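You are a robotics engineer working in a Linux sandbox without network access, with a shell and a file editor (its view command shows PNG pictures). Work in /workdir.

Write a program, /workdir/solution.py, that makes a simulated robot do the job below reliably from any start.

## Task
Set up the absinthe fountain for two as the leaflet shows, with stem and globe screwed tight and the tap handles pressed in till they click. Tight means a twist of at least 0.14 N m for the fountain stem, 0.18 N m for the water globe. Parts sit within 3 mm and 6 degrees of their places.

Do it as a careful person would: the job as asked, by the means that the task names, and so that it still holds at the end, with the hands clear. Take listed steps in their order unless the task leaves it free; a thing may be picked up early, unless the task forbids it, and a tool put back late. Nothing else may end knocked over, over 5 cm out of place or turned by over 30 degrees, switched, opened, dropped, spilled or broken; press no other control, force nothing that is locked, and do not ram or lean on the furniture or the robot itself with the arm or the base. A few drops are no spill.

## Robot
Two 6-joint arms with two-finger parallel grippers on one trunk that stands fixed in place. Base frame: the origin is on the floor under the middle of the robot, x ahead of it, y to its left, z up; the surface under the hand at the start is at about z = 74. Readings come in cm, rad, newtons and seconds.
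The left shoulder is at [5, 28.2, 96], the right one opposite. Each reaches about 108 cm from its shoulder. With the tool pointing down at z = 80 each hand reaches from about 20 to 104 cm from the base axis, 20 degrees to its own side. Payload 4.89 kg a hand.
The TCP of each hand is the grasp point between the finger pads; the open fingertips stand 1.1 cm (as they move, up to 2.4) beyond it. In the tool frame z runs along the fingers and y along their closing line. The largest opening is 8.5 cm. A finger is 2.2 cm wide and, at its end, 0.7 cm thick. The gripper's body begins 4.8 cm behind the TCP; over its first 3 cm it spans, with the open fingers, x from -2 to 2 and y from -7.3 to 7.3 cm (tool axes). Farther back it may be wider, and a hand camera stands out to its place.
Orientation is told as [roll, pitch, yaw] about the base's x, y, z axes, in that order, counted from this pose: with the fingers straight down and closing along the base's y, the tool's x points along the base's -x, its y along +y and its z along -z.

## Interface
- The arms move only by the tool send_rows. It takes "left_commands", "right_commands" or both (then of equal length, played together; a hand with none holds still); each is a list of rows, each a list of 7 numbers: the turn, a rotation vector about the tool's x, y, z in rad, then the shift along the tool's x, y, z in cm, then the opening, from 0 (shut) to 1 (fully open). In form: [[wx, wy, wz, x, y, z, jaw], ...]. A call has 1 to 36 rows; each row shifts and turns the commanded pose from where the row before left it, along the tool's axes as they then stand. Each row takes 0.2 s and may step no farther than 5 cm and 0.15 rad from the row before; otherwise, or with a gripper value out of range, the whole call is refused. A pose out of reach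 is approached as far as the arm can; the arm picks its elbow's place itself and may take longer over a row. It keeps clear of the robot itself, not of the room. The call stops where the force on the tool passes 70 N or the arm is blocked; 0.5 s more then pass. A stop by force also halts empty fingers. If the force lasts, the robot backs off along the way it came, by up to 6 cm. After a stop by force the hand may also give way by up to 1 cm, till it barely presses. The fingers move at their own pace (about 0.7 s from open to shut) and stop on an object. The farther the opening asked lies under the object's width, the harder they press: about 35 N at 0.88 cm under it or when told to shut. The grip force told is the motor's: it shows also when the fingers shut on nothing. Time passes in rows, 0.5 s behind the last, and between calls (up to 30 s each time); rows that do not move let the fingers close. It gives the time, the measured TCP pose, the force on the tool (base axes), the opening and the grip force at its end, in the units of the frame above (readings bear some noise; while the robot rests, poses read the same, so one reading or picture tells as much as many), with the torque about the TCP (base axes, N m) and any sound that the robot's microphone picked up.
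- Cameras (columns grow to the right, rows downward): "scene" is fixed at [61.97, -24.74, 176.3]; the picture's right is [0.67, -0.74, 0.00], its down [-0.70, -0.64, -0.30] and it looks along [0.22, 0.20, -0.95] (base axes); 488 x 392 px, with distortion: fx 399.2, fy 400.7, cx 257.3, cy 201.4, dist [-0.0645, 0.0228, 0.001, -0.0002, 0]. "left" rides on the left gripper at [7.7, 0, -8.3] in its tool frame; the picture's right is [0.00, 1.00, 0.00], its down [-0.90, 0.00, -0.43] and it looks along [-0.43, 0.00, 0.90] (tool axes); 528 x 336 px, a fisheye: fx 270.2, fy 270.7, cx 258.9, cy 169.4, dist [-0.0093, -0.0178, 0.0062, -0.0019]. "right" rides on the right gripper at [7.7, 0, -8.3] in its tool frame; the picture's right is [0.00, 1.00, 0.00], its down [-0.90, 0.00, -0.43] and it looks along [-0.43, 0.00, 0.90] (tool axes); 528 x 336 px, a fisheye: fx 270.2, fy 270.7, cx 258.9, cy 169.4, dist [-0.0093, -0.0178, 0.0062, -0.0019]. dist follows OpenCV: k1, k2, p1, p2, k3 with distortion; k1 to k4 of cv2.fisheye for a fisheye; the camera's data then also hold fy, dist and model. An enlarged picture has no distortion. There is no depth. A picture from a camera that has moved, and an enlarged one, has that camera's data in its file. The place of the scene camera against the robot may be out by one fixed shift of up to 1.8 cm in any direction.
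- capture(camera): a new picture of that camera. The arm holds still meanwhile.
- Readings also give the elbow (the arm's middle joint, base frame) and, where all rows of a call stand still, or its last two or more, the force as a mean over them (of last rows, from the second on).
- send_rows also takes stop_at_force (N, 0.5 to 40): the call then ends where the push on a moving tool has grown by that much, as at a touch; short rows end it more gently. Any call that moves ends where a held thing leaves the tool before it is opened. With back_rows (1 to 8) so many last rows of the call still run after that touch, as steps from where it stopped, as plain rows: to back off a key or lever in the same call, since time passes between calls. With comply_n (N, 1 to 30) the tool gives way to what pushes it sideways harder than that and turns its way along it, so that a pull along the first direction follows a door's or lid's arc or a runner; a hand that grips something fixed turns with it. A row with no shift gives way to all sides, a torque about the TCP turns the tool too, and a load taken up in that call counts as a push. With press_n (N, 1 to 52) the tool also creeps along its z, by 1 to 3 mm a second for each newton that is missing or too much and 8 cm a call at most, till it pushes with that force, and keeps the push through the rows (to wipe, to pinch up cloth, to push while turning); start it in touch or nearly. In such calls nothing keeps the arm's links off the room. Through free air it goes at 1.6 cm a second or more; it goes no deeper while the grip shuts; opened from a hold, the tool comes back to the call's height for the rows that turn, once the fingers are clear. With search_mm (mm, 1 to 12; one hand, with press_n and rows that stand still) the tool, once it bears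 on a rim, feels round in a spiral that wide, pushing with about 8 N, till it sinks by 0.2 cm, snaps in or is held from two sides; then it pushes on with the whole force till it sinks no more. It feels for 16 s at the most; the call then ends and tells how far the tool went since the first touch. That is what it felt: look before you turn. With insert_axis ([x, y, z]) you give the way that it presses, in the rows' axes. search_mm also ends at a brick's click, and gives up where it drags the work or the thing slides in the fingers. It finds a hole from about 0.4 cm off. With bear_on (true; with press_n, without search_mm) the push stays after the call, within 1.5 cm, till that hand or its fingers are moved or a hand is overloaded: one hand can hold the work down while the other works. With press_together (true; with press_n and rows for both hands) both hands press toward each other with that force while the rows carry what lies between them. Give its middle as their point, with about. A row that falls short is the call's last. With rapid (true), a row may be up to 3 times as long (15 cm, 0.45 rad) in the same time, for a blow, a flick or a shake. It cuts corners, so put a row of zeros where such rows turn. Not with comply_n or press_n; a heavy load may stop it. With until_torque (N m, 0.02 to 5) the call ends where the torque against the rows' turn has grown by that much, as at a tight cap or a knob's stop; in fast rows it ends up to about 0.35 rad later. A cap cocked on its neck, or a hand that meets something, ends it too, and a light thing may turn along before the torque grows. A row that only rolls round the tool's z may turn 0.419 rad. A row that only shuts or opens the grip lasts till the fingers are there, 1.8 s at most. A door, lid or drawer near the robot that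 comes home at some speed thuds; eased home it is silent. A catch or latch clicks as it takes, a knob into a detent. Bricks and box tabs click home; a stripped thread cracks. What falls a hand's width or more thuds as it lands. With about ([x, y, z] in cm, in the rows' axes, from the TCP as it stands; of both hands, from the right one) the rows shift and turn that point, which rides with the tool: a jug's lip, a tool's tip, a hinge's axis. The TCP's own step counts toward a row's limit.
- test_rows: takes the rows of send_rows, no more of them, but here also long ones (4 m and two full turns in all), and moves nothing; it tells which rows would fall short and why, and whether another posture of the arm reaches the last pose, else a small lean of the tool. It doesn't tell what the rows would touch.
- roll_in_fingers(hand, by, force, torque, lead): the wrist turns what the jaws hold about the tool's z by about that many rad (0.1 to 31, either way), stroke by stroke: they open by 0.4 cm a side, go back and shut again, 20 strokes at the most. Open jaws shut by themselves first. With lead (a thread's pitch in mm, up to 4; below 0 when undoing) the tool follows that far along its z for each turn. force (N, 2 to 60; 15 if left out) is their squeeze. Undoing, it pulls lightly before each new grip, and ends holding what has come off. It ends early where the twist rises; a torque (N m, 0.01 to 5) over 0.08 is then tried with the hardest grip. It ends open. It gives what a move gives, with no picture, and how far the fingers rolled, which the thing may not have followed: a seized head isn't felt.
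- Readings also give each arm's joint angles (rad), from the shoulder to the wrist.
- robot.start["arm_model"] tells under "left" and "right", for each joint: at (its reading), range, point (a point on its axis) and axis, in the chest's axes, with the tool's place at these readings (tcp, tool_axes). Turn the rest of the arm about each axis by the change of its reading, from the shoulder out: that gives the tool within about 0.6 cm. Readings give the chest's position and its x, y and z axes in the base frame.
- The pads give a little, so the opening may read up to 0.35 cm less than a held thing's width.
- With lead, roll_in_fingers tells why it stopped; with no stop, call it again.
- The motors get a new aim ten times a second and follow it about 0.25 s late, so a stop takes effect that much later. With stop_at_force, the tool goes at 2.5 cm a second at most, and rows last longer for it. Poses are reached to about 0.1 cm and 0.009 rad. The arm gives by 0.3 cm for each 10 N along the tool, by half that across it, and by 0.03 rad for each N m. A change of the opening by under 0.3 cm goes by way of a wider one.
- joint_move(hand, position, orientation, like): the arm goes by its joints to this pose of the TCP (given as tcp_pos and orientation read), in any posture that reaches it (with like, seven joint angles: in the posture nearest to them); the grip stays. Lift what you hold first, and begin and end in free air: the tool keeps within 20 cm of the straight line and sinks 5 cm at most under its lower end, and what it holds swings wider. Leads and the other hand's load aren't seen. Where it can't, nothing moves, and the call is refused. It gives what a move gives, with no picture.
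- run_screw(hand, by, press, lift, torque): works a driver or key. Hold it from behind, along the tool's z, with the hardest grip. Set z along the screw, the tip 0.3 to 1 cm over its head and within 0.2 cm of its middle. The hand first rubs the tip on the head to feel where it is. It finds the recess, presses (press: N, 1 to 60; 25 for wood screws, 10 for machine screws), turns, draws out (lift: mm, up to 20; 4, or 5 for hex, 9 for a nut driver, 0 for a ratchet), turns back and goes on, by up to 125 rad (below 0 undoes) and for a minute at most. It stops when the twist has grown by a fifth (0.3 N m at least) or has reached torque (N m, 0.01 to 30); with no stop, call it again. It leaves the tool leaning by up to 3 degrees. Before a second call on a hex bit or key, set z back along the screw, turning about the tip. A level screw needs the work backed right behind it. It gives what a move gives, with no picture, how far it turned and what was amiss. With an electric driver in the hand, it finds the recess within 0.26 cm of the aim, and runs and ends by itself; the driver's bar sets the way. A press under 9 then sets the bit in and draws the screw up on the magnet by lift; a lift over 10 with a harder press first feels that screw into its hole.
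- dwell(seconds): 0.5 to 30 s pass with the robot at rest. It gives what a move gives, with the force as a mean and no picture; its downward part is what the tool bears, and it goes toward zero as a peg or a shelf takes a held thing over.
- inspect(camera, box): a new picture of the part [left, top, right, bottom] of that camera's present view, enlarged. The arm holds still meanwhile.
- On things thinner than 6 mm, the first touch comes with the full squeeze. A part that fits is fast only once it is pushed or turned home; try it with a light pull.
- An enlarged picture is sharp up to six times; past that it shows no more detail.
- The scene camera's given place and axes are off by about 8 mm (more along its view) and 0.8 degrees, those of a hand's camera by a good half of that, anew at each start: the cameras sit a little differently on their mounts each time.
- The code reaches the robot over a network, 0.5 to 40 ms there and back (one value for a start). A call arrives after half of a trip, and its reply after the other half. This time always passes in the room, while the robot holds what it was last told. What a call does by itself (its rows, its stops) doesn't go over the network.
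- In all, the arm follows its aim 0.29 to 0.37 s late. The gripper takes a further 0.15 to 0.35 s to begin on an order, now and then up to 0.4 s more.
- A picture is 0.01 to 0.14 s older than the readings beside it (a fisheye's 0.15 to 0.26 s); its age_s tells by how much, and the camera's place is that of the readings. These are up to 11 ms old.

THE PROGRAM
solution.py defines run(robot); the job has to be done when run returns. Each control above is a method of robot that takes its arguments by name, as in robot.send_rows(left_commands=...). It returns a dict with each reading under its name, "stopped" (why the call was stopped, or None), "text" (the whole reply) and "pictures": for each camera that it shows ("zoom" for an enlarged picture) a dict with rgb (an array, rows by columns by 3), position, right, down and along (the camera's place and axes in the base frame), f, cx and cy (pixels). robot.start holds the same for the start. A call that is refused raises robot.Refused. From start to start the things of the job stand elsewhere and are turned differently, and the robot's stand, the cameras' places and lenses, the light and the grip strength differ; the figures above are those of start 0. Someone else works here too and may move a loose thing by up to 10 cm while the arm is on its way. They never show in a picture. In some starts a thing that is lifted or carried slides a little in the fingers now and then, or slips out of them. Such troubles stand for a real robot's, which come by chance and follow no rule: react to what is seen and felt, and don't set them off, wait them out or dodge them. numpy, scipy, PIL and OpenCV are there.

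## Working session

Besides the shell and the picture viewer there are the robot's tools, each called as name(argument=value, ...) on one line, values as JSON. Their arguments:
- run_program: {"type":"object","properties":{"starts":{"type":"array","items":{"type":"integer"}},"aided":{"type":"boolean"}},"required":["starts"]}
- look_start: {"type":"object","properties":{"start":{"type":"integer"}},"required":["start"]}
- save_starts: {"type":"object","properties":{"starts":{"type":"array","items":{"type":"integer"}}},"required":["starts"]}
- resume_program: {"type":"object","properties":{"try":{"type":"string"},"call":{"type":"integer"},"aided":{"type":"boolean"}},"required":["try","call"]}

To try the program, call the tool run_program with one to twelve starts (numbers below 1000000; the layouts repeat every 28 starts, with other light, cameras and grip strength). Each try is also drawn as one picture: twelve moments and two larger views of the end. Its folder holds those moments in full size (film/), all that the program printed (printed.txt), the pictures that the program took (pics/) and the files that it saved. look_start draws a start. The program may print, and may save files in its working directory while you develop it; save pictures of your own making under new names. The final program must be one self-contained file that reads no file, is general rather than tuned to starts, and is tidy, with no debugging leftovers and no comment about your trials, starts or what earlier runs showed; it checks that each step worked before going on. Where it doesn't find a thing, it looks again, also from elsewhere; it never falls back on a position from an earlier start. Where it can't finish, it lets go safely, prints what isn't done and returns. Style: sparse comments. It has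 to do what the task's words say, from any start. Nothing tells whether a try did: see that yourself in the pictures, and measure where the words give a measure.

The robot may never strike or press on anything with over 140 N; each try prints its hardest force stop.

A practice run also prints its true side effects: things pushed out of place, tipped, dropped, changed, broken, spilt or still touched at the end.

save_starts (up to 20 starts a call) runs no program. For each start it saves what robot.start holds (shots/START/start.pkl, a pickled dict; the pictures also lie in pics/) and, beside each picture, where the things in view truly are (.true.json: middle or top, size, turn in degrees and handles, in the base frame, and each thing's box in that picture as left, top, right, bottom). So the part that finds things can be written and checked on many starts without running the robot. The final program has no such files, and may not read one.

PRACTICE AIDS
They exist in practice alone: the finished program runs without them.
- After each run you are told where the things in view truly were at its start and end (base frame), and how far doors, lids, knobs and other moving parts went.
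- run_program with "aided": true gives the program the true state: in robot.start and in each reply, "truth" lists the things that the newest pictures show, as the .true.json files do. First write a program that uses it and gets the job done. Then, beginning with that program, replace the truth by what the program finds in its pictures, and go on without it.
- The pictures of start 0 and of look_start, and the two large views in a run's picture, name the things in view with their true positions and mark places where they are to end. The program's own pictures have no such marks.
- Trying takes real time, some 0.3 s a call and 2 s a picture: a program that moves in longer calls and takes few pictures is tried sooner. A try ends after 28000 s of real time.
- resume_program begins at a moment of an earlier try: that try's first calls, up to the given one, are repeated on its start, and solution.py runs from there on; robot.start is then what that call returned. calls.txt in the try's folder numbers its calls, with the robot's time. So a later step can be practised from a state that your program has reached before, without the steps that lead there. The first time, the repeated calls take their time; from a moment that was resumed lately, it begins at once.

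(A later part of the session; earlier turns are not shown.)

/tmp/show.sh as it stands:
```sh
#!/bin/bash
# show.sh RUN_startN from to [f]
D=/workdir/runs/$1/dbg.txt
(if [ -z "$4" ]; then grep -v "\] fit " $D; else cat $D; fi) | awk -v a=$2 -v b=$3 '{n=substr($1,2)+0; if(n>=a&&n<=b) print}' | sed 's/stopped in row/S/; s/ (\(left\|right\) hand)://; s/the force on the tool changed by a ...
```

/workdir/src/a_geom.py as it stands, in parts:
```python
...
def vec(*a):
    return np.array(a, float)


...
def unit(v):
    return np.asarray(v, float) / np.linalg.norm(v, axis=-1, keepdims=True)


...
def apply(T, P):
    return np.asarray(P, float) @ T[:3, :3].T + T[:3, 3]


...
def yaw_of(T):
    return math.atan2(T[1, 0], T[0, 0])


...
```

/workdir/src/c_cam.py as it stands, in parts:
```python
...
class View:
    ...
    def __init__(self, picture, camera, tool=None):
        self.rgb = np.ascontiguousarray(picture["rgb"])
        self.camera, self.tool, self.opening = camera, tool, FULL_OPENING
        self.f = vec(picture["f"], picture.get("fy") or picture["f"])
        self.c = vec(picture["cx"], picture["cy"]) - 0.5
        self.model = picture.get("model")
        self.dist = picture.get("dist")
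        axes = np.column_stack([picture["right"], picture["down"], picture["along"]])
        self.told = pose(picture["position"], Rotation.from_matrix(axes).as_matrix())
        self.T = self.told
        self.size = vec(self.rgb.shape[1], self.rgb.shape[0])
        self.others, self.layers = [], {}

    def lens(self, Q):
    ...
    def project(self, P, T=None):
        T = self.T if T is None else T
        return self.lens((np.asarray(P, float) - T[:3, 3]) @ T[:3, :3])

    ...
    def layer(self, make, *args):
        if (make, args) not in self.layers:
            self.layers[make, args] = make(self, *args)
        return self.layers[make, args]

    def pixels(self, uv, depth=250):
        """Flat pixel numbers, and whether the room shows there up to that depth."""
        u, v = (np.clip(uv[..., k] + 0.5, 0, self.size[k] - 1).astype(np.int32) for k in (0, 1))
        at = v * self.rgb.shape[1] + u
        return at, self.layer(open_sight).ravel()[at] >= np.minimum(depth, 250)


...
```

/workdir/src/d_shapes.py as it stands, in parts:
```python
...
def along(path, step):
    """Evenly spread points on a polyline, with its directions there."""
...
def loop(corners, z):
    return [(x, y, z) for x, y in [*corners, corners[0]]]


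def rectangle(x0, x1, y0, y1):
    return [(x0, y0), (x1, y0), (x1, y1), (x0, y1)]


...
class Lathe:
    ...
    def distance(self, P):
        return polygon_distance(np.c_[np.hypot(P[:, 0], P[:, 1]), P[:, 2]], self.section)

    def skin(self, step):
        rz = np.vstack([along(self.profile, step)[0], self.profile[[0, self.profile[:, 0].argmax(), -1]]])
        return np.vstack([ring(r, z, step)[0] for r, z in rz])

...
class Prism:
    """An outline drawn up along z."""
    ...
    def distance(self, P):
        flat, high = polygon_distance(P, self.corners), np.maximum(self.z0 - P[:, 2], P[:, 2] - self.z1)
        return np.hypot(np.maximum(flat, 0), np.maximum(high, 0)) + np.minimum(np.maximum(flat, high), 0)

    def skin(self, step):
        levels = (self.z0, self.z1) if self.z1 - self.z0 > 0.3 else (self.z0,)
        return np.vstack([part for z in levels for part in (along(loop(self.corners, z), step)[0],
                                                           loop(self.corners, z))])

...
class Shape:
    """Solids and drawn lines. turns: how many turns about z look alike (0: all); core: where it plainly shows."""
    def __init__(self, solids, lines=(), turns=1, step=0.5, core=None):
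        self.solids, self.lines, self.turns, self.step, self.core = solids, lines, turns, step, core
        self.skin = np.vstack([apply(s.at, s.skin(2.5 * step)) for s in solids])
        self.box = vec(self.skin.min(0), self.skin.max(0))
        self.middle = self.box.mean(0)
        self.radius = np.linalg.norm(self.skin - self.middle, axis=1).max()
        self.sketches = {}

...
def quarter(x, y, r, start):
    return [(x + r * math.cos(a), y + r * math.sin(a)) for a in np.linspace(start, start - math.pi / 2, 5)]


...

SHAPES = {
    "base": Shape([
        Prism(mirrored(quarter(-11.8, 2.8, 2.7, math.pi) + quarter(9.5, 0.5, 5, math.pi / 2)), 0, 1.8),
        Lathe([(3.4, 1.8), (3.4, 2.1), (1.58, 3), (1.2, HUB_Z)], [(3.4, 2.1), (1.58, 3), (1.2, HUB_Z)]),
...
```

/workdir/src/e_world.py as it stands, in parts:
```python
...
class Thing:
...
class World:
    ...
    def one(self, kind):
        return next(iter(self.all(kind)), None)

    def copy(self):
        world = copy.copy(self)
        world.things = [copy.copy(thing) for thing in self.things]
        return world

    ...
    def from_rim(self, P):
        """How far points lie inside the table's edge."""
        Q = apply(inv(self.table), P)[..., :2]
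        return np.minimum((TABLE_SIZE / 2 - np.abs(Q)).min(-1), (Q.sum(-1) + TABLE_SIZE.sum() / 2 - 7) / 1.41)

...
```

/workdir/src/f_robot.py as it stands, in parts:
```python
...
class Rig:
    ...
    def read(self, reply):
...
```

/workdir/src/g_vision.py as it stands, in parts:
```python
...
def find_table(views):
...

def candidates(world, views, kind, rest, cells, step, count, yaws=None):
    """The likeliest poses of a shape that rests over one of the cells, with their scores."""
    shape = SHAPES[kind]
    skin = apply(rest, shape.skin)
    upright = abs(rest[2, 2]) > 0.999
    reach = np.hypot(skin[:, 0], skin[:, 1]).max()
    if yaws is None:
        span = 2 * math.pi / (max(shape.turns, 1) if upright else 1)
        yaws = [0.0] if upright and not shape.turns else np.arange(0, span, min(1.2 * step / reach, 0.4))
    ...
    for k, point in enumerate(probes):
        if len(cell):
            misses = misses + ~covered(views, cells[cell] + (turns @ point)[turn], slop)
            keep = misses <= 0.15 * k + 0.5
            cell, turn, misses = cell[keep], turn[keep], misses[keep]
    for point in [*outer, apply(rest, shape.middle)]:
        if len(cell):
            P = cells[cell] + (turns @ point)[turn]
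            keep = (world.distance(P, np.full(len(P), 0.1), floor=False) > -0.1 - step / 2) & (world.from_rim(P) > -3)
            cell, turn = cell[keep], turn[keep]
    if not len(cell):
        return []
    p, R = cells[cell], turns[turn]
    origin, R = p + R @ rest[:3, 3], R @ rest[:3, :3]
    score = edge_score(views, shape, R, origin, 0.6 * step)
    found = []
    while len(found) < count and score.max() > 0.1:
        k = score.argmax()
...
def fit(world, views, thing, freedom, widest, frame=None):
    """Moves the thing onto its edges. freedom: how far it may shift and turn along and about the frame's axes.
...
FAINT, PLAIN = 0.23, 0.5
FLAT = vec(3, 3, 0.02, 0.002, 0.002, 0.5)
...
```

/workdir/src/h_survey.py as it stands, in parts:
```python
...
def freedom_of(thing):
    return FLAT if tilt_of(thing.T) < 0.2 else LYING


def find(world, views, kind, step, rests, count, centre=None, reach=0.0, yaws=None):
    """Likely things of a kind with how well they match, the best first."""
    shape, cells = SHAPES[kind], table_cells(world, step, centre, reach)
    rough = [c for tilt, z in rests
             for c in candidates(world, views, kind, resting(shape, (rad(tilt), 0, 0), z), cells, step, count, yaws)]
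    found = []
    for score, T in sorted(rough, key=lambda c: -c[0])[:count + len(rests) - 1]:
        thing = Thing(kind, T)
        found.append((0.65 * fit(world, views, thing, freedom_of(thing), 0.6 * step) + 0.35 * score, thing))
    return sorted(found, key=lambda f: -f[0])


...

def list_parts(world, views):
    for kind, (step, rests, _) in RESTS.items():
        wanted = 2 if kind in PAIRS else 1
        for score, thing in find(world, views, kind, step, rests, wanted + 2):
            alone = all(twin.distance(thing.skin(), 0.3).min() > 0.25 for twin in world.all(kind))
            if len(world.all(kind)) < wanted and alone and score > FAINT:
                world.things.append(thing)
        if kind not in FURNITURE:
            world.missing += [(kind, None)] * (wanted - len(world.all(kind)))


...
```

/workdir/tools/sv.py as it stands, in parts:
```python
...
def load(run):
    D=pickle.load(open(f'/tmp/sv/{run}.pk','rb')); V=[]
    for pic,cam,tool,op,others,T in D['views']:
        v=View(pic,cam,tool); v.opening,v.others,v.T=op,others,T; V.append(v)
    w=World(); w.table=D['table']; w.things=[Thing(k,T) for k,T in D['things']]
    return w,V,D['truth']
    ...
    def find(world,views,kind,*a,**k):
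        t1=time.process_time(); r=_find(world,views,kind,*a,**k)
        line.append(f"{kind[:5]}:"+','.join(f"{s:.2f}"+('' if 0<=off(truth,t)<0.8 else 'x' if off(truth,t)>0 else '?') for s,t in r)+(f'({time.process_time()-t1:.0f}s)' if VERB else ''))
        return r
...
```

View /workdir/view/t1b.png

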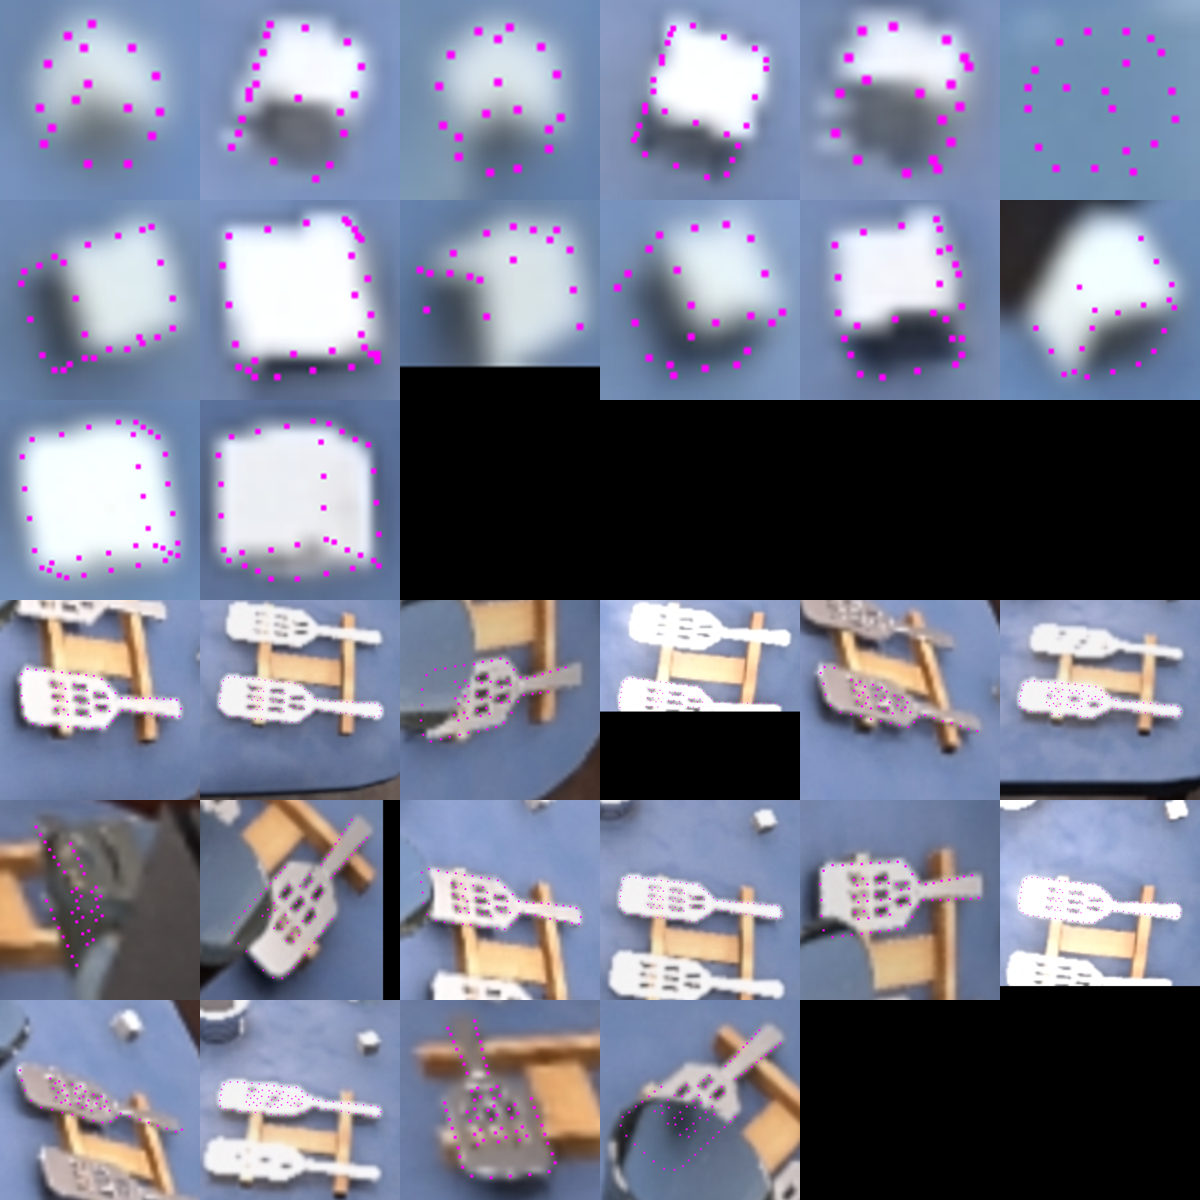

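```bash
cd /workdir; cp -r src /tmp/src_bak_2340; python - <<'EOF'
p='/workdir/src/c_cam.py'; s=open(p).read()
s=s.replace('''        self.others, self.layers = [], {}
''','''        self.others, self.layers, self.hidden = [], {}, None
''')
s=s.replace('''        return at, self.layer(open_sight).ravel()[at] >= np.minimum(depth, 250)
''','''        sight = self.layer(open_sight) if self.hidden is None else self.hidden
        return at, sight.ravel()[at] >= np.minimum(depth, 250)

    def mask(self, things):
        mask = np.zeros(self.rgb.shape[:2], np.uint8)
        for P in (apply(thing.T, skin) for thing in things for skin in thing.shape.skins):
            P = P[unit(P - self.T[:3, 3]) @ self.T[:3, 2] > 0.3]
            if len(P):
                cv2.fillConvexPoly(mask, cv2.convexHull(self.project(P).round().astype(np.int32)), 1)
        return mask

    def without(self, things):
        """The same picture, in which nothing is looked for where these things show."""
        view = copy.copy(self)
        view.hidden = np.minimum(self.layer(open_sight), 255 - 50 * grown(self.mask(things), 1))
        return view


def grown(mask, by):
    return cv2.dilate(mask, np.ones((2 * by + 1,) * 2, np.uint8))
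''')
open(p,'w').write(s)
p='/workdir/src/d_shapes.py'; s=open(p).read()
s=s.replace('''        self.skin = np.vstack([apply(s.at, s.skin(2.5 * step)) for s in solids])
''','''        self.skins = [apply(s.at, s.skin(2.5 * step)) for s in solids]
        self.skin = np.vstack(self.skins)
''')
open(p,'w').write(s)
p='/workdir/src/g_vision.py'; s=open(p).read()
s=s.replace('''def candidates(world''','''def set_off(views, thing):
    """How much of what shows round the thing is table."""
    blue, seen = 0, 1
    for view in views:
        mask = view.mask([thing])
        around = (grown(mask, 5) > grown(mask, 2)) & (view.hidden > 250)
        blue, seen = blue + view.layer(table_blue)[around].sum(), seen + around.sum()
    return blue / seen


def candidates(world''')
open(p,'w').write(s)
p='/workdir/src/h_survey.py'; s=open(p).read()
s=s.replace('''    rough = [c for tilt''','''    views = [view.without([t for t in world.things if t.kind not in ("base", "board")]) for view in views]
    rough = [c for tilt''')
s=s.replace('''        found.append((0.65 * fit(world, views, thing, freedom_of(thing), 0.6 * step) + 0.35 * score, thing))
''','''        share = fit(world, views, thing, freedom_of(thing), 0.6 * step)
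        thing.info = share, score, set_off(views, thing)
        found.append((0.65 * share + 0.35 * score, thing))
''')
open(p,'w').write(s)
p='/workdir/tools/sv.py'; s=open(p).read()
s=s.replace('''f"{s:.2f}"+''','''(f"{s:.2f}" if not VERB else "%.2f/%.2f/%.2f"%t.info)+''')
open(p,'w').write(s)
EOF
export OMP_NUM_THREADS=1; timeout 560 python tools/sv.py -v 012_start6 012_start0 012_start4 012_start10 | sed 's/) /)\n    /g'
```

```text
012_start6 36s BAD [('spoon', [117.0, 62.0, 75.0])]  board:0.64/0.85/0.91,0.64/0.84/0.91,0.33/0.49/0.68x(3s)
    dryin:0.67/0.81/0.99,0.33/0.45/0.69x,0.31/0.47/0.57x(3s)
    baske:0.60/0.79/1.00,0.20/0.31/0.50x,0.18/0.28/0.58x(1s)
    lid:0.61/0.67/1.00,0.21/0.31/0.49x,0.20/0.26/0.66x(1s)
    stem:0.53/0.53/0.41,0.44/0.41/0.37x,0.29/0.19/0.31x,0.24/0.20/0.33x(1s)
    glass:0.43/0.50/0.86,0.35/0.42/0.80,0.21/0.25/0.57x,0.15/0.23/0.56x(2s)
    spoon:0.49/0.53/0.68,0.41/0.59/0.49x,0.40/0.52/0.50x,0.30/0.56/0.92x(4s)
    spoon:0.40/0.55/0.72,0.21/0.29/0.61x,0.16/0.23/0.38x(2s)
    bar:0.55/0.56/1.00,0.20/0.20/0.75x,0.17/0.19/0.41x(4s)
    globe:0.43/0.69/0.73,0.34/0.61/0.73x,0.26/0.51/0.68x,0.22/0.42/0.67x,0.22/0.40/0.64x,0.21/0.41/0.67x(9s)
    sugar:0.38/0.37/0.81,0.37/0.38/1.00,0.29/0.34/0.93x,0.24/0.30/0.54x(2s)
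    handl:0.43/0.35/0.87,0.39/0.32/0.95,0.22/0.24/0.35x,0.16/0.24/0.77x(3s)
012_start0 29s ok   board:0.65/0.87/0.94,0.65/0.88/0.94,0.35/0.55/0.72x(2s)
    dryin:0.62/0.72/0.97,0.33/0.54/0.68x,0.34/0.51/0.66x(2s)
    baske:0.55/0.70/1.00,0.18/0.22/0.41x,0.17/0.23/0.78x(1s)
    lid:0.57/0.65/1.00,0.21/0.28/0.72x,0.18/0.28/0.71x(1s)
    stem:0.53/0.63/0.28,0.36/0.40/0.22x,0.23/0.25/0.25x,0.13/0.15/0.80x(1s)
    glass:0.38/0.42/1.00,0.38/0.42/0.81,0.20/0.21/0.73x,0.16/0.17/0.68x(2s)
    spoon:0.47/0.47/0.75,0.45/0.49/0.77,0.26/0.36/0.84x,0.24/0.35/0.85x(4s)
    spoon:0.39/0.61/1.00,0.18/0.29/0.69x,0.17/0.28/0.61x(1s)
    bar:0.51/0.54/1.00,0.17/0.20/0.52x,0.16/0.21/0.82x(4s)
    globe:0.41/0.59/0.97,0.40/0.52/0.97,0.22/0.42/0.82,0.20/0.43/0.83,0.21/0.39/0.82,0.18/0.41/0.87x(8s)
    sugar:0.45/0.49/1.00,0.37/0.40/1.00,0.21/0.23/0.97x,0.18/0.19/1.00x(1s)
    handl:0.42/0.45/0.93,0.37/0.36/1.00,0.21/0.22/0.46x,0.20/0.21/0.43x(2s)
012_start4 32s ok   board:0.61/0.82/0.86,0.61/0.82/0.86,0.35/0.57/0.68x(2s)
    dryin:0.65/0.82/1.00,0.32/0.49/0.68x,0.22/0.42/0.35x(2s)
    baske:0.59/0.79/1.00,0.17/0.22/0.27x,0.15/0.26/0.45x(1s)
    lid:0.61/0.69/0.99,0.26/0.28/0.24x,0.17/0.27/0.67x(1s)
    stem:0.57/0.71/0.59,0.41/0.44/0.53x,0.36/0.24/0.51x,0.15/0.13/0.27x(1s)
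    glass:0.43/0.58/0.81,0.32/0.44/0.95,0.23/0.34/0.45x,0.22/0.32/0.41x(1s)
    spoon:0.61/0.51/0.70,0.54/0.57/0.72,0.28/0.45/0.53x,0.25/0.43/0.45x(5s)
    spoon:0.43/0.60/0.98,0.21/0.43/0.48x,0.14/0.34/0.54x(1s)
    bar:0.54/0.54/1.00,0.17/0.23/0.54x,0.16/0.22/0.51x(4s)
    globe:0.49/0.71/0.71,0.35/0.62/0.70x,0.27/0.52/0.56x,0.24/0.43/0.65x,0.21/0.46/0.47x,0.20/0.38/0.59x(9s)
    sugar:0.49/0.45/1.00,0.43/0.52/1.00,0.23/0.31/0.89x,0.18/0.27/0.92x(2s)
    handl:0.46/0.47/0.80,0.45/0.47/0.82,0.19/0.25/0.55x,0.16/0.20/0.58x(2s)
012_start10 24s ok   board:0.63/0.90/0.97,0.63/0.88/0.97,0.34/0.38/0.71x(2s)
    dryin:0.65/0.70/1.00,0.35/0.49/0.75x,0.33/0.46/0.68x(2s)
    baske:0.60/0.74/1.00,0.18/0.24/0.66x,0.14/0.24/0.70x(1s)
    lid:0.56/0.69/1.00,0.23/0.31/0.71x,0.16/0.31/0.72x(1s)
    stem:0.48/0.57/0.34,0.38/0.38/0.28x,0.25/0.26/0.35x,0.14/0.24/0.65x(1s)
    glass:0.40/0.38/1.00,0.32/0.40/0.96,0.20/0.22/0.68x,0.18/0.23/0.69x(1s)
    spoon:0.47/0.51/0.71,0.45/0.46/0.75,0.26/0.39/0.61x,0.23/0.36/0.50x(4s)
    spoon:0.41/0.58/0.99,0.15/0.23/0.39x,0.13/0.25/0.76x(1s)
    bar:0.53/0.51/0.99,0.16/0.17/0.50x,0.15/0.18/0.59x(2s)
    globe:0.37/0.59/0.97,0.36/0.44/0.97,0.24/0.46/0.84,0.23/0.45/0.87,0.19/0.43/0.82x,0.20/0.38/0.89x(6s)
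    sugar:0.48/0.52/0.98,0.35/0.34/1.00,0.23/0.28/1.00x,0.22/0.28/0.99x(1s)
    handl:0.45/0.48/0.99,0.41/0.41/1.00,0.18/0.25/0.93x,0.15/0.30/0.96x(2s)
```

```bash
cd /workdir; cat > /tmp/t2.py <<'EOF'
__name__='x'
exec(open('/workdir/tools/sv.py').read())
ims=[]
for run in sys.argv[1:]:
    w,V,truth=load(run); t0=time.time(); T2=find_table(V); print(run,w.table[:2,3],math.degrees(yaw_of(w.table)),T2[:2,3],math.degrees(yaw_of(T2)),time.time()-t0)
    print('  nearest to rim',sorted((round(float(w.from_rim(vec(*u['centre']))),1),u['name']) for u in truth)[:3])
    for v in (V[0],V[2],V[3]):
        im=Image.fromarray(v.rgb); d=ImageDraw.Draw(im)
        for T,col in ((w.table,(255,0,255)),(T2,(0,255,0))):
            for u in v.project(apply(T,along(loop(rectangle(-35,35,-53,53),0),1.5)[0])): d.rectangle([u[0],u[1],u[0]+1,u[1]+1],fill=col)
        ims.append(im.rotate(180))
W=Image.new('RGB',(528*3,336*(len(ims)//3)))
for i,im in enumerate(ims): W.paste(im,(528*(i%3),336*(i//3)))
W.save('/workdir/view/t2.png')
EOF
export OMP_NUM_THREADS=1; timeout 200 python /tmp/t2.py 012_start6 012_start4 012_start11
```

```text
012_start6 [97. 12.] 0.0 [97. 11.] 0.0 0.7300446033477783
  nearest to rim [(1.9, 'tap handle'), (3.0, 'sugar cube'), (3.6, 'tap handle')]
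012_start4 [ 91. -16.] -90.0 [ 91. -16.] -90.0 0.5363352298736572
  nearest to rim [(4.5, 'tap handle'), (4.8, 'tap handle'), (6.2, 'slotted spoon')]
012_start11 [88.981 11.356] -47.0 [89.478 10.617] -46.0 0.730783224105835
  nearest to rim [(3.4, 'sugar cube'), (6.4, 'ice basket'), (9.1, 'slotted spoon')]
```

View /workdir/view/t2.png

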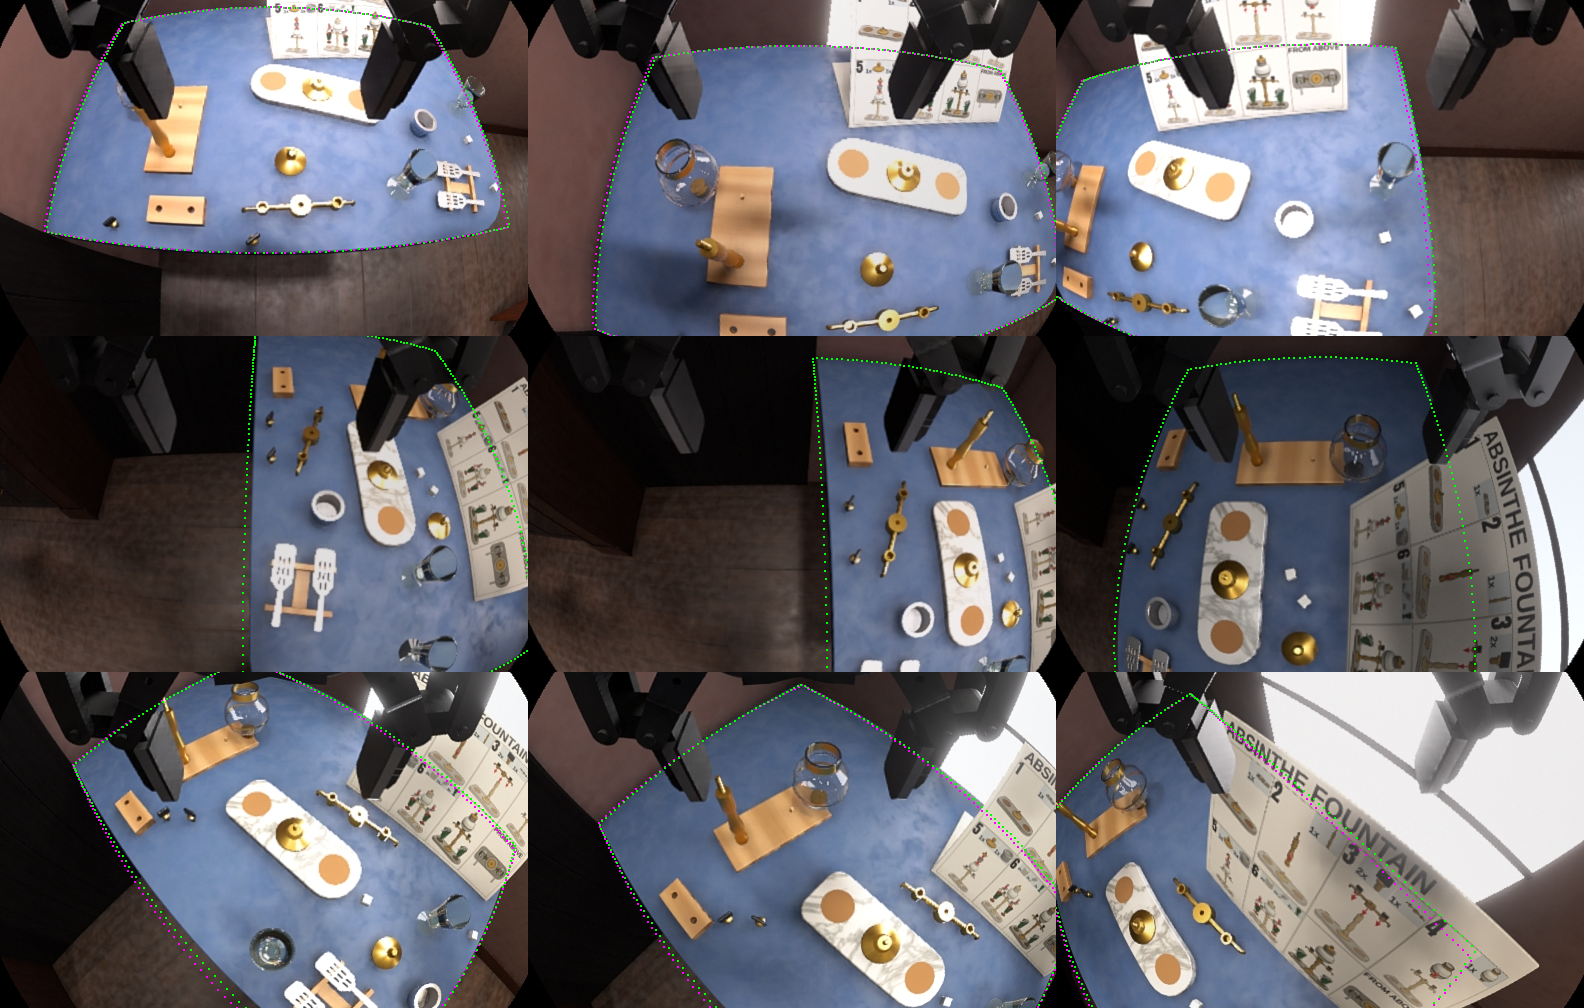

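```bash
cd /workdir; python - <<'EOF'
p='/workdir/src/d_shapes.py'; s=open(p).read()
s=s.replace('''SHAPES = {
''','''SHAPES = {
    "table": Shape([Prism([(35, -53), (35, 53), (-35, 53), *quarter(-24, -42, 11, -math.pi / 2)[::-1]], -0.1, 0.1)], step=3),
''')
open(p,'w').write(s)
p='/workdir/src/g_vision.py'; s=open(p).read()
s=s.replace('''            keep = (world.distance(P, np.full(len(P), 0.1), floor=False) > -0.1 - step / 2) & (world.from_rim(P) > -3)
''','''            keep = world.distance(P, np.full(len(P), 0.1), floor=False) > -0.1 - step / 2
            keep &= world.from_rim(P) > (0 if world.one("base") else -3)
''')
open(p,'w').write(s)
p='/workdir/src/h_survey.py'; s=open(p).read()
s=s.replace('''def list_parts(world, views):
''','''def list_parts(world, views):
    table = Thing("table", world.table)
    if fit(world, views, table, FLAT, 2.0) > FAINT:
        world.table = table.T
''')
open(p,'w').write(s)
EOF
cat > /tmp/t2.py <<'EOF'
__name__='x'
exec(open('/workdir/tools/sv.py').read())
for run in sorted(f[:-3] for f in os.listdir('/tmp/sv')):
    w,V,truth=load(run); t0=time.time(); t=Thing('table',w.table); s=fit(w,V,t,FLAT,2.0); T2=t.T; print(run,w.table[:2,3],round(math.degrees(yaw_of(w.table))),T2[:3,3],round(math.degrees(yaw_of(T2)),1),round(s,2),round(time.time()-t0,1),end=' ')
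    w.table=T2
    print('  rim',sorted((round(float(w.from_rim(vec(*u['centre']))),1),u['name']) for u in truth)[:2])
EOF
export OMP_NUM_THREADS=1; timeout 300 python /tmp/t2.py
```

```text
009_start0 [91.105  5.982] -1 [91.992  6.064 73.983] 0.1 0.77 0.6   rim [(5.3, 'absinthe glass'), (5.5, 'tap crossbar')]
009_start8 [ 81. -16.] -90 [ 81.022 -17.04   74.021] -89.8 0.77 0.5   rim [(4.5, 'tap handle'), (4.9, 'ice basket')]
010_start1 [90.279 15.998] -1 [91.345 15.756 73.967] -0.2 0.58 0.6   rim [(5.3, 'sugar cube'), (6.9, 'slotted spoon')]
010_start10 [91.105  5.982] -1 [91.955  6.03  74.003] -0.0 0.78 0.5   rim [(0.6, 'back bar lamp switch rocker'), (3.2, 'sugar cube')]
010_start11 [88.981 11.356] -47 [90.555  9.941 73.982] -44.8 0.78 0.5   rim [(3.1, 'sugar cube'), (5.7, 'slotted spoon')]
010_start14 [ 80.705 -16.84 ] -91 [ 81.073 -17.097  74.004] -89.9 0.8 0.5   rim [(3.8, 'tap handle'), (5.3, 'slotted spoon')]
010_start17 [91.192 10.981] -1 [91.982 11.101 73.992] 0.0 0.79 0.6   rim [(5.6, 'ice basket'), (6.8, 'drying block')]
010_start3 [91.122  6.981] -1 [91.956  6.009 73.987] 0.1 0.79 0.5   rim [(2.4, 'tap handle'), (3.0, 'tap handle')]
010_start4 [ 91. -16.] -90 [ 90.998 -17.058  73.997] -90.0 0.81 0.6   rim [(3.4, 'tap handle'), (3.7, 'tap handle')]
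010_start8 [ 81. -16.] -90 [ 80.993 -17.04   74.021] -89.9 0.78 0.7   rim [(4.5, 'tap handle'), (4.9, 'ice basket')]
011_start14 [ 80.705 -16.84 ] -91 [ 81.087 -17.087  74.004] -89.8 0.8 0.6   rim [(3.8, 'tap handle'), (5.3, 'slotted spoon')]
011_start3 [91.122  6.981] -1 [91.966  6.036 73.986] 0.2 0.79 0.6   rim [(2.4, 'tap handle'), (3.0, 'tap handle')]
011_start7 [91.  5.] 0 [92.01   6.07  73.977] 0.0 0.81 0.5   rim [(4.1, 'slotted spoon'), (6.1, 'tap crossbar')]
012_start0 [91.105  5.982] -1 [91.989  6.13  73.977] 0.1 0.77 0.5   rim [(5.3, 'absinthe glass'), (5.5, 'tap crossbar')]
012_start10 [91.105  5.982] -1 [91.963  6.102 73.99 ] 0.1 0.81 0.5   rim [(0.6, 'back bar lamp switch rocker'), (3.1, 'sugar cube')]
012_start11 [88.981 11.356] -47 [90.558  9.937 73.983] -44.9 0.77 0.4   rim [(3.2, 'sugar cube'), (5.7, 'slotted spoon')]
012_start17 [91.192 10.981] -1 [91.981 11.073 74.001] 0.0 0.8 0.6   rim [(5.6, 'ice basket'), (6.8, 'drying block')]
012_start4 [ 91. -16.] -90 [ 90.991 -17.065  73.997] -89.9 0.81 0.5   rim [(3.4, 'tap handle'), (3.7, 'tap handle')]
012_start6 [97. 12.] 0 [96.971 11.119 74.018] 0.1 0.8 0.7   rim [(1.9, 'tap handle'), (3.7, 'tap handle')]
```

```bash
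cd /workdir; sed -i 's/keep &= world.from_rim(P) > (0 if world.one("base") else -3)/keep \&= world.from_rim(P) > (-0.4 if world.one("base") else -3)/' src/g_vision.py; export OMP_NUM_THREADS=1; (timeout 900 python tools/sv.py -v > /tmp/sv_all.txt 2>&1 &); sleep 1; /tmp/show.sh 012_start17 0 2000 | grep -n "PLAN\|TROUBLE" | head -40
```

```text
36:[35 54s] PLAN sugar right pitch 30 hold 0 arc 135 False at [92.3 -0.0 74.8] wall 367 cpu 86
57:[55 168s] PLAN stem left pitch 38 hold 0 arc 135 True at [76.9 29.6 84.4] wall 495 cpu 91
166:[148 408s] PLAN bar left pitch 38 hold 0 arc 0 True at [66.2 9.9 75.1] wall 931 cpu 95
200:[179 471s] PLAN handle left pitch 22 hold 0 arc 0 True at [74.2 40.8 75.9] wall 1027 cpu 96
250:[225 547s] TROUBLE handle the handle did not click
267:[237 579s] PLAN handle left pitch 30 flip hold 0 arc 0 False at [84.2 8.8 95.5] wall 1168 cpu 100
304:[271 635s] TROUBLE handle the handle did not click
321:[283 668s] PLAN handle right pitch 38 hold 0 arc 0 False at [84.3 8.8 95.5] wall 1279 cpu 103
358:[317 724s] TROUBLE handle the handle did not click
366:[323 738s] PLAN handle left pitch 30 hold 0 arc 0 True at [66.8 47.4 75.9] wall 1375 cpu 104
421:[374 824s] TROUBLE handle the handle did not click
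438:[386 856s] PLAN handle right pitch 12 hold 0 arc 0 False at [83.3 -4.0 95.6] wall 1533 cpu 109
475:[420 911s] TROUBLE handle the handle did not click
492:[432 943s] PLAN handle right pitch 38 hold 0 arc 0 False at [83.1 -3.9 95.5] wall 1651 cpu 112
529:[466 998s] TROUBLE handle the handle did not click
537:[472 1012s] PLAN globe left pitch 94 hold 1 arc 0 False at [102.9 28.2 79.2] wall 1735 cpu 117
551:[485 1050s] TROUBLE globe the globe met something over its place
560:[492 1072s] TROUBLE globe the globe met something over its place
568:[498 1087s] TROUBLE globe the globe met something over its place
577:[504 1101s] TROUBLE glass the globe met something over its place
585:[510 1116s] TROUBLE glass the globe met something over its place
593:[516 1130s] TROUBLE glass the globe met something over its place
602:[522 1145s] TROUBLE glass the globe met something over its place
610:[528 1159s] TROUBLE glass the globe met something over its place
618:[534 1173s] TROUBLE glass the globe met something over its place
```

```bash
cd /workdir; for s in 0 10; do echo == $s; /tmp/show.sh 012_start$s 0 2000 | grep "PLAN\|TROUBLE\|CHECK" | cut -c1-130; done
```

```text
== 0
[35 55s] PLAN stem left pitch 38 hold 0 arc 135 True at [73.0 21.4 84.4] wall 370 cpu 88
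[127 344s] < CHECK stem seen True done True miss [0.0 0.0 0.0] [0.0 0.0 0.0]
[131 353s] PLAN bar left pitch 38 hold 0 arc 0 True at [62.4 8.4 75.1] wall 837 cpu 94
[168 425s] < CHECK bar seen True done True miss [0.0 0.0 0.0] [0.0 0.0 -0.1]
[172 434s] PLAN handle right pitch 22 hold 0 arc 0 True at [74.6 5.7 75.9] wall 969 cpu 98
[219 516s] TROUBLE handle the handle did not click
[229 540s] < CHECK handle seen True done False miss [-0.09 -0.01 -0.12] [0.5 0.3 -2.1]
[231 549s] PLAN handle right pitch 12 hold 0 arc 0 False at [83.9 -8.5 95.4] wall 1121 cpu 101
[265 604s] TROUBLE handle the handle did not click
[275 628s] < CHECK handle seen True done False miss [0.01 0.07 -0.23] [0.7 -0.5 2.5]
[277 637s] PLAN handle right pitch 38 hold 0 arc 0 False at [84.0 -8.4 95.3] wall 1231 cpu 104
[311 693s] TROUBLE handle the handle did not click
[317 706s] PLAN handle left pitch 22 hold 0 arc 0 True at [68.6 36.4 75.9] wall 1330 cpu 107
[359 782s] TROUBLE handle the handle did not click
[369 806s] < CHECK handle seen True done False miss [0.03 0.01 -0.13] [-1.4 -0.3 -0.4]
[371 815s] PLAN handle left pitch 30 flip hold 0 arc 0 False at [84.4 4.4 95.4] wall 1472 cpu 112
[406 873s] TROUBLE handle the handle did not click
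[416 897s] < CHECK handle seen True done False miss [0.03 0.01 -0.07] [-1.5 -0.9 -0.6]
[418 907s] PLAN handle right pitch 38 hold 0 arc 0 False at [84.5 4.3 95.5] wall 1599 cpu 115
[452 963s] TROUBLE handle the handle did not click
[458 977s] PLAN globe left pitch 86 hold 0 arc 75 True at [97.2 24.1 79.4] wall 1685 cpu 118
[540 1094s] TROUBLE globe the globe does not go down onto its place
[555 1137s] PLAN globe left pitch 94 hold 0 arc 75 True at [97.1 24.0 79.2] wall 1904 cpu 127
[557 1145s] TROUBLE globe the globe is no longer where it was seen
[573 1192s] PLAN globe left pitch 102 hold 0 arc 75 True at [98.4 23.9 79.0] wall 1964 cpu 142
[598 1247s] TROUBLE globe the globe met something over its place
[615 1293s] PLAN glass right pitch 46 hold 0 arc 30 True at [93.4 -17.3 79.3] wall 2083 cpu 149
[636 1334s] < CHECK glass seen True done True miss [-0.02 -0.02 -0.04] [-0.1 0.4 0.0]
[640 1345s] PLAN glass left pitch 46 hold 0 arc 45 True at [62.2 -15.8 79.3] wall 2145 cpu 155
[667 1397s] < CHECK glass seen True done True miss [-0.08 -0.11 -0.0] [0.5 -0.3 -0.0]
[671 1406s] PLAN spoon right pitch 0 hold 1 arc 135 True at [78.2 -32.3 75.2] wall 2216 cpu 161
[690 1444s] < CHECK spoon seen True done True miss [0.1 0.04 -0.04] [0.6 -0.3 0.1]
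[694 1456s] PLAN spoon right pitch 38 hold 0 arc 135 True at [71.4 -32.6 75.2] wall 2280 cpu 165
[717 1500s] < CHECK spoon seen True done True miss [-0.03 0.03 -0.1] [0.8 -0.6 0.4]
[721 1510s] PLAN sugar right pitch 46 hold 0 arc 0 True at [63.4 -7.7 74.8] wall 2362 cpu 170
[746 1556s] < CHECK sugar seen True done True miss [0.15 0.09 -0.04] [1.3 -1.2 -1.4]
[750 1565s] TROUBLE sugar no grip takes the sugar to its place
[752 1565s] TROUBLE sugar no grip takes the sugar to its place
[754 1565s] TROUBLE sugar no grip takes the sugar to its place
== 10
[35 53s] PLAN stem left pitch 38 hold 0 arc 135 True at [77.9 26.4 84.4] wall 392 cpu 89
[125 338s] < CHECK stem seen True done True miss [0.0 0.0 0.0] [0.0 0.0 -0.0]
[129 347s] PLAN bar left pitch 38 hold 0 arc 0 True at [61.2 5.8 75.1] wall 858 cpu 93
[180 437s] < CHECK bar seen True done True miss [0.0 -0.0 0.0] [0.0 0.0 0.0]
[184 446s] PLAN handle left pitch 22 hold 0 arc 0 True at [72.2 -5.0 75.9] wall 1009 cpu 96
[190 460s] TROUBLE handle the handle slipped out of the fingers
[206 508s] TROUBLE handle no grip takes the handle to its place
[208 508s] TROUBLE handle no grip takes the handle to its place
[210 508s] TROUBLE handle no grip takes the handle to its place
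[212 508s] TROUBLE handle no grip takes the handle to its place
[214 508s] TROUBLE handle no grip takes the handle to its place
[216 508s] PLAN globe left pitch 103 hold 1 arc 0 False at [105.8 30.3 79.3] wall 1118 cpu 116
[236 573s] PLAN globe right pitch 38 hold 0 arc 135 True at [68.0 -1.7 79.0] wall 1189 cpu 119
[321 695s] TROUBLE globe the globe does not go down onto its place
[338 739s] PLAN globe right pitch 46 hold 0 arc 135 True at [67.9 -1.3 79.0] wall 1456 cpu 131
[447 1007s] < CHECK bar seen True done False miss [-0.06 0.01 0.12] [-0.2 0.7 -9.7]
[449 1018s] TROUBLE bar no hand can get at the bar
[455 1027s] < CHECK bar seen True done False miss [-0.1 0.01 0.1] [-0.2 0.2 -8.8]
[457 1036s] TROUBLE bar no hand can get at the bar
[463 1045s] < CHECK bar seen True done False miss [-0.12 0.03 0.11] [-0.2 -0.5 -8.9]
[465 1054s] TROUBLE bar no hand can get at the bar
[471 1062s] < CHECK globe seen True done True miss [0.0 0.0 0.0] [0.0 0.0 -0.0]
[475 1071s] PLAN basket left pitch 22 hold 0 arc 30 True at [67.3 -13.5 76.0] wall 1993 cpu 146
[495 1114s] < CHECK basket seen True done True miss [0.0 0.0 0.0] [0.0 0.0 -0.0]
[499 1122s] PLAN lid left pitch 46 hold 0 arc 30 True at [95.5 -1.2 76.0] wall 2051 cpu 150
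[523 1167s] < CHECK lid seen True done True miss [0.0 0.0 0.0] [0.0 0.0 -0.0]
[527 1174s] PLAN glass right pitch 46 hold 0 arc 15 True at [95.5 -13.3 79.3] wall 2113 cpu 155
[551 1222s] < CHECK glass seen True done True miss [-0.08 -0.06 -0.11] [-0.0 -0.1 0.0]
[555 1233s] PLAN glass right pitch 46 hold 0 arc 120 True at [85.0 -29.8 79.3] wall 2183 cpu 161
[562 1254s] TROUBLE glass the glass slipped out of the fingers
[578 1298s] PLAN glass right pitch 54 flip hold 0 arc 15 True at [86.6 -25.0 76.5] wall 2248 cpu 167
[598 1340s] < CHECK glass seen True done True miss [-0.15 0.11 -0.08] [-0.0 -0.5 -0.0]
[602 1351s] PLAN spoon right pitch 38 hold 0 arc 135 True at [74.8 -34.4 75.2] wall 2318 cpu 171
[622 1391s] < CHECK spoon seen True done True miss [-0.03 -0.02 -0.08] [0.6 -0.4 0.3]
[626 1400s] PLAN spoon right pitch 38 hold 0 arc 135 True at [68.0 -33.5 75.2] wall 2390 cpu 175
[632 1414s] TROUBLE spoon the spoon slipped out of the fingers
[633 1415s] TROUBLE spoon the right arm was stopped on its way: S 1 the held thing left the tool; 
[649 1456s] PLAN spoon right pitch 30 hold 0 arc 135 True at [68.0 -33.6 75.2] wall 2452 cpu 178
[672 1496s] < CHECK spoon seen True done True miss [0.07 -0.01 -0.01] [0.5 -0.4 0.2]
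[676 1505s] PLAN sugar left pitch 46 hold 0 arc 15 True at [60.0 -11.3 74.8] wall 2514 cpu 181
[698 1542s] < CHECK sugar seen True done True miss [-0.03 -0.03 -0.04] [-0.5 -0.2 -0.5]
[702 1552s] PLAN sugar right pitch 54 flip hold 0 arc 0 True at [84.3 -39.1 74.8] wall 2574 cpu 183
[722 1586s] < CHECK sugar seen True done True miss [-0.02 0.01 -0.04] [0.5 -1.1 -1.4]
```

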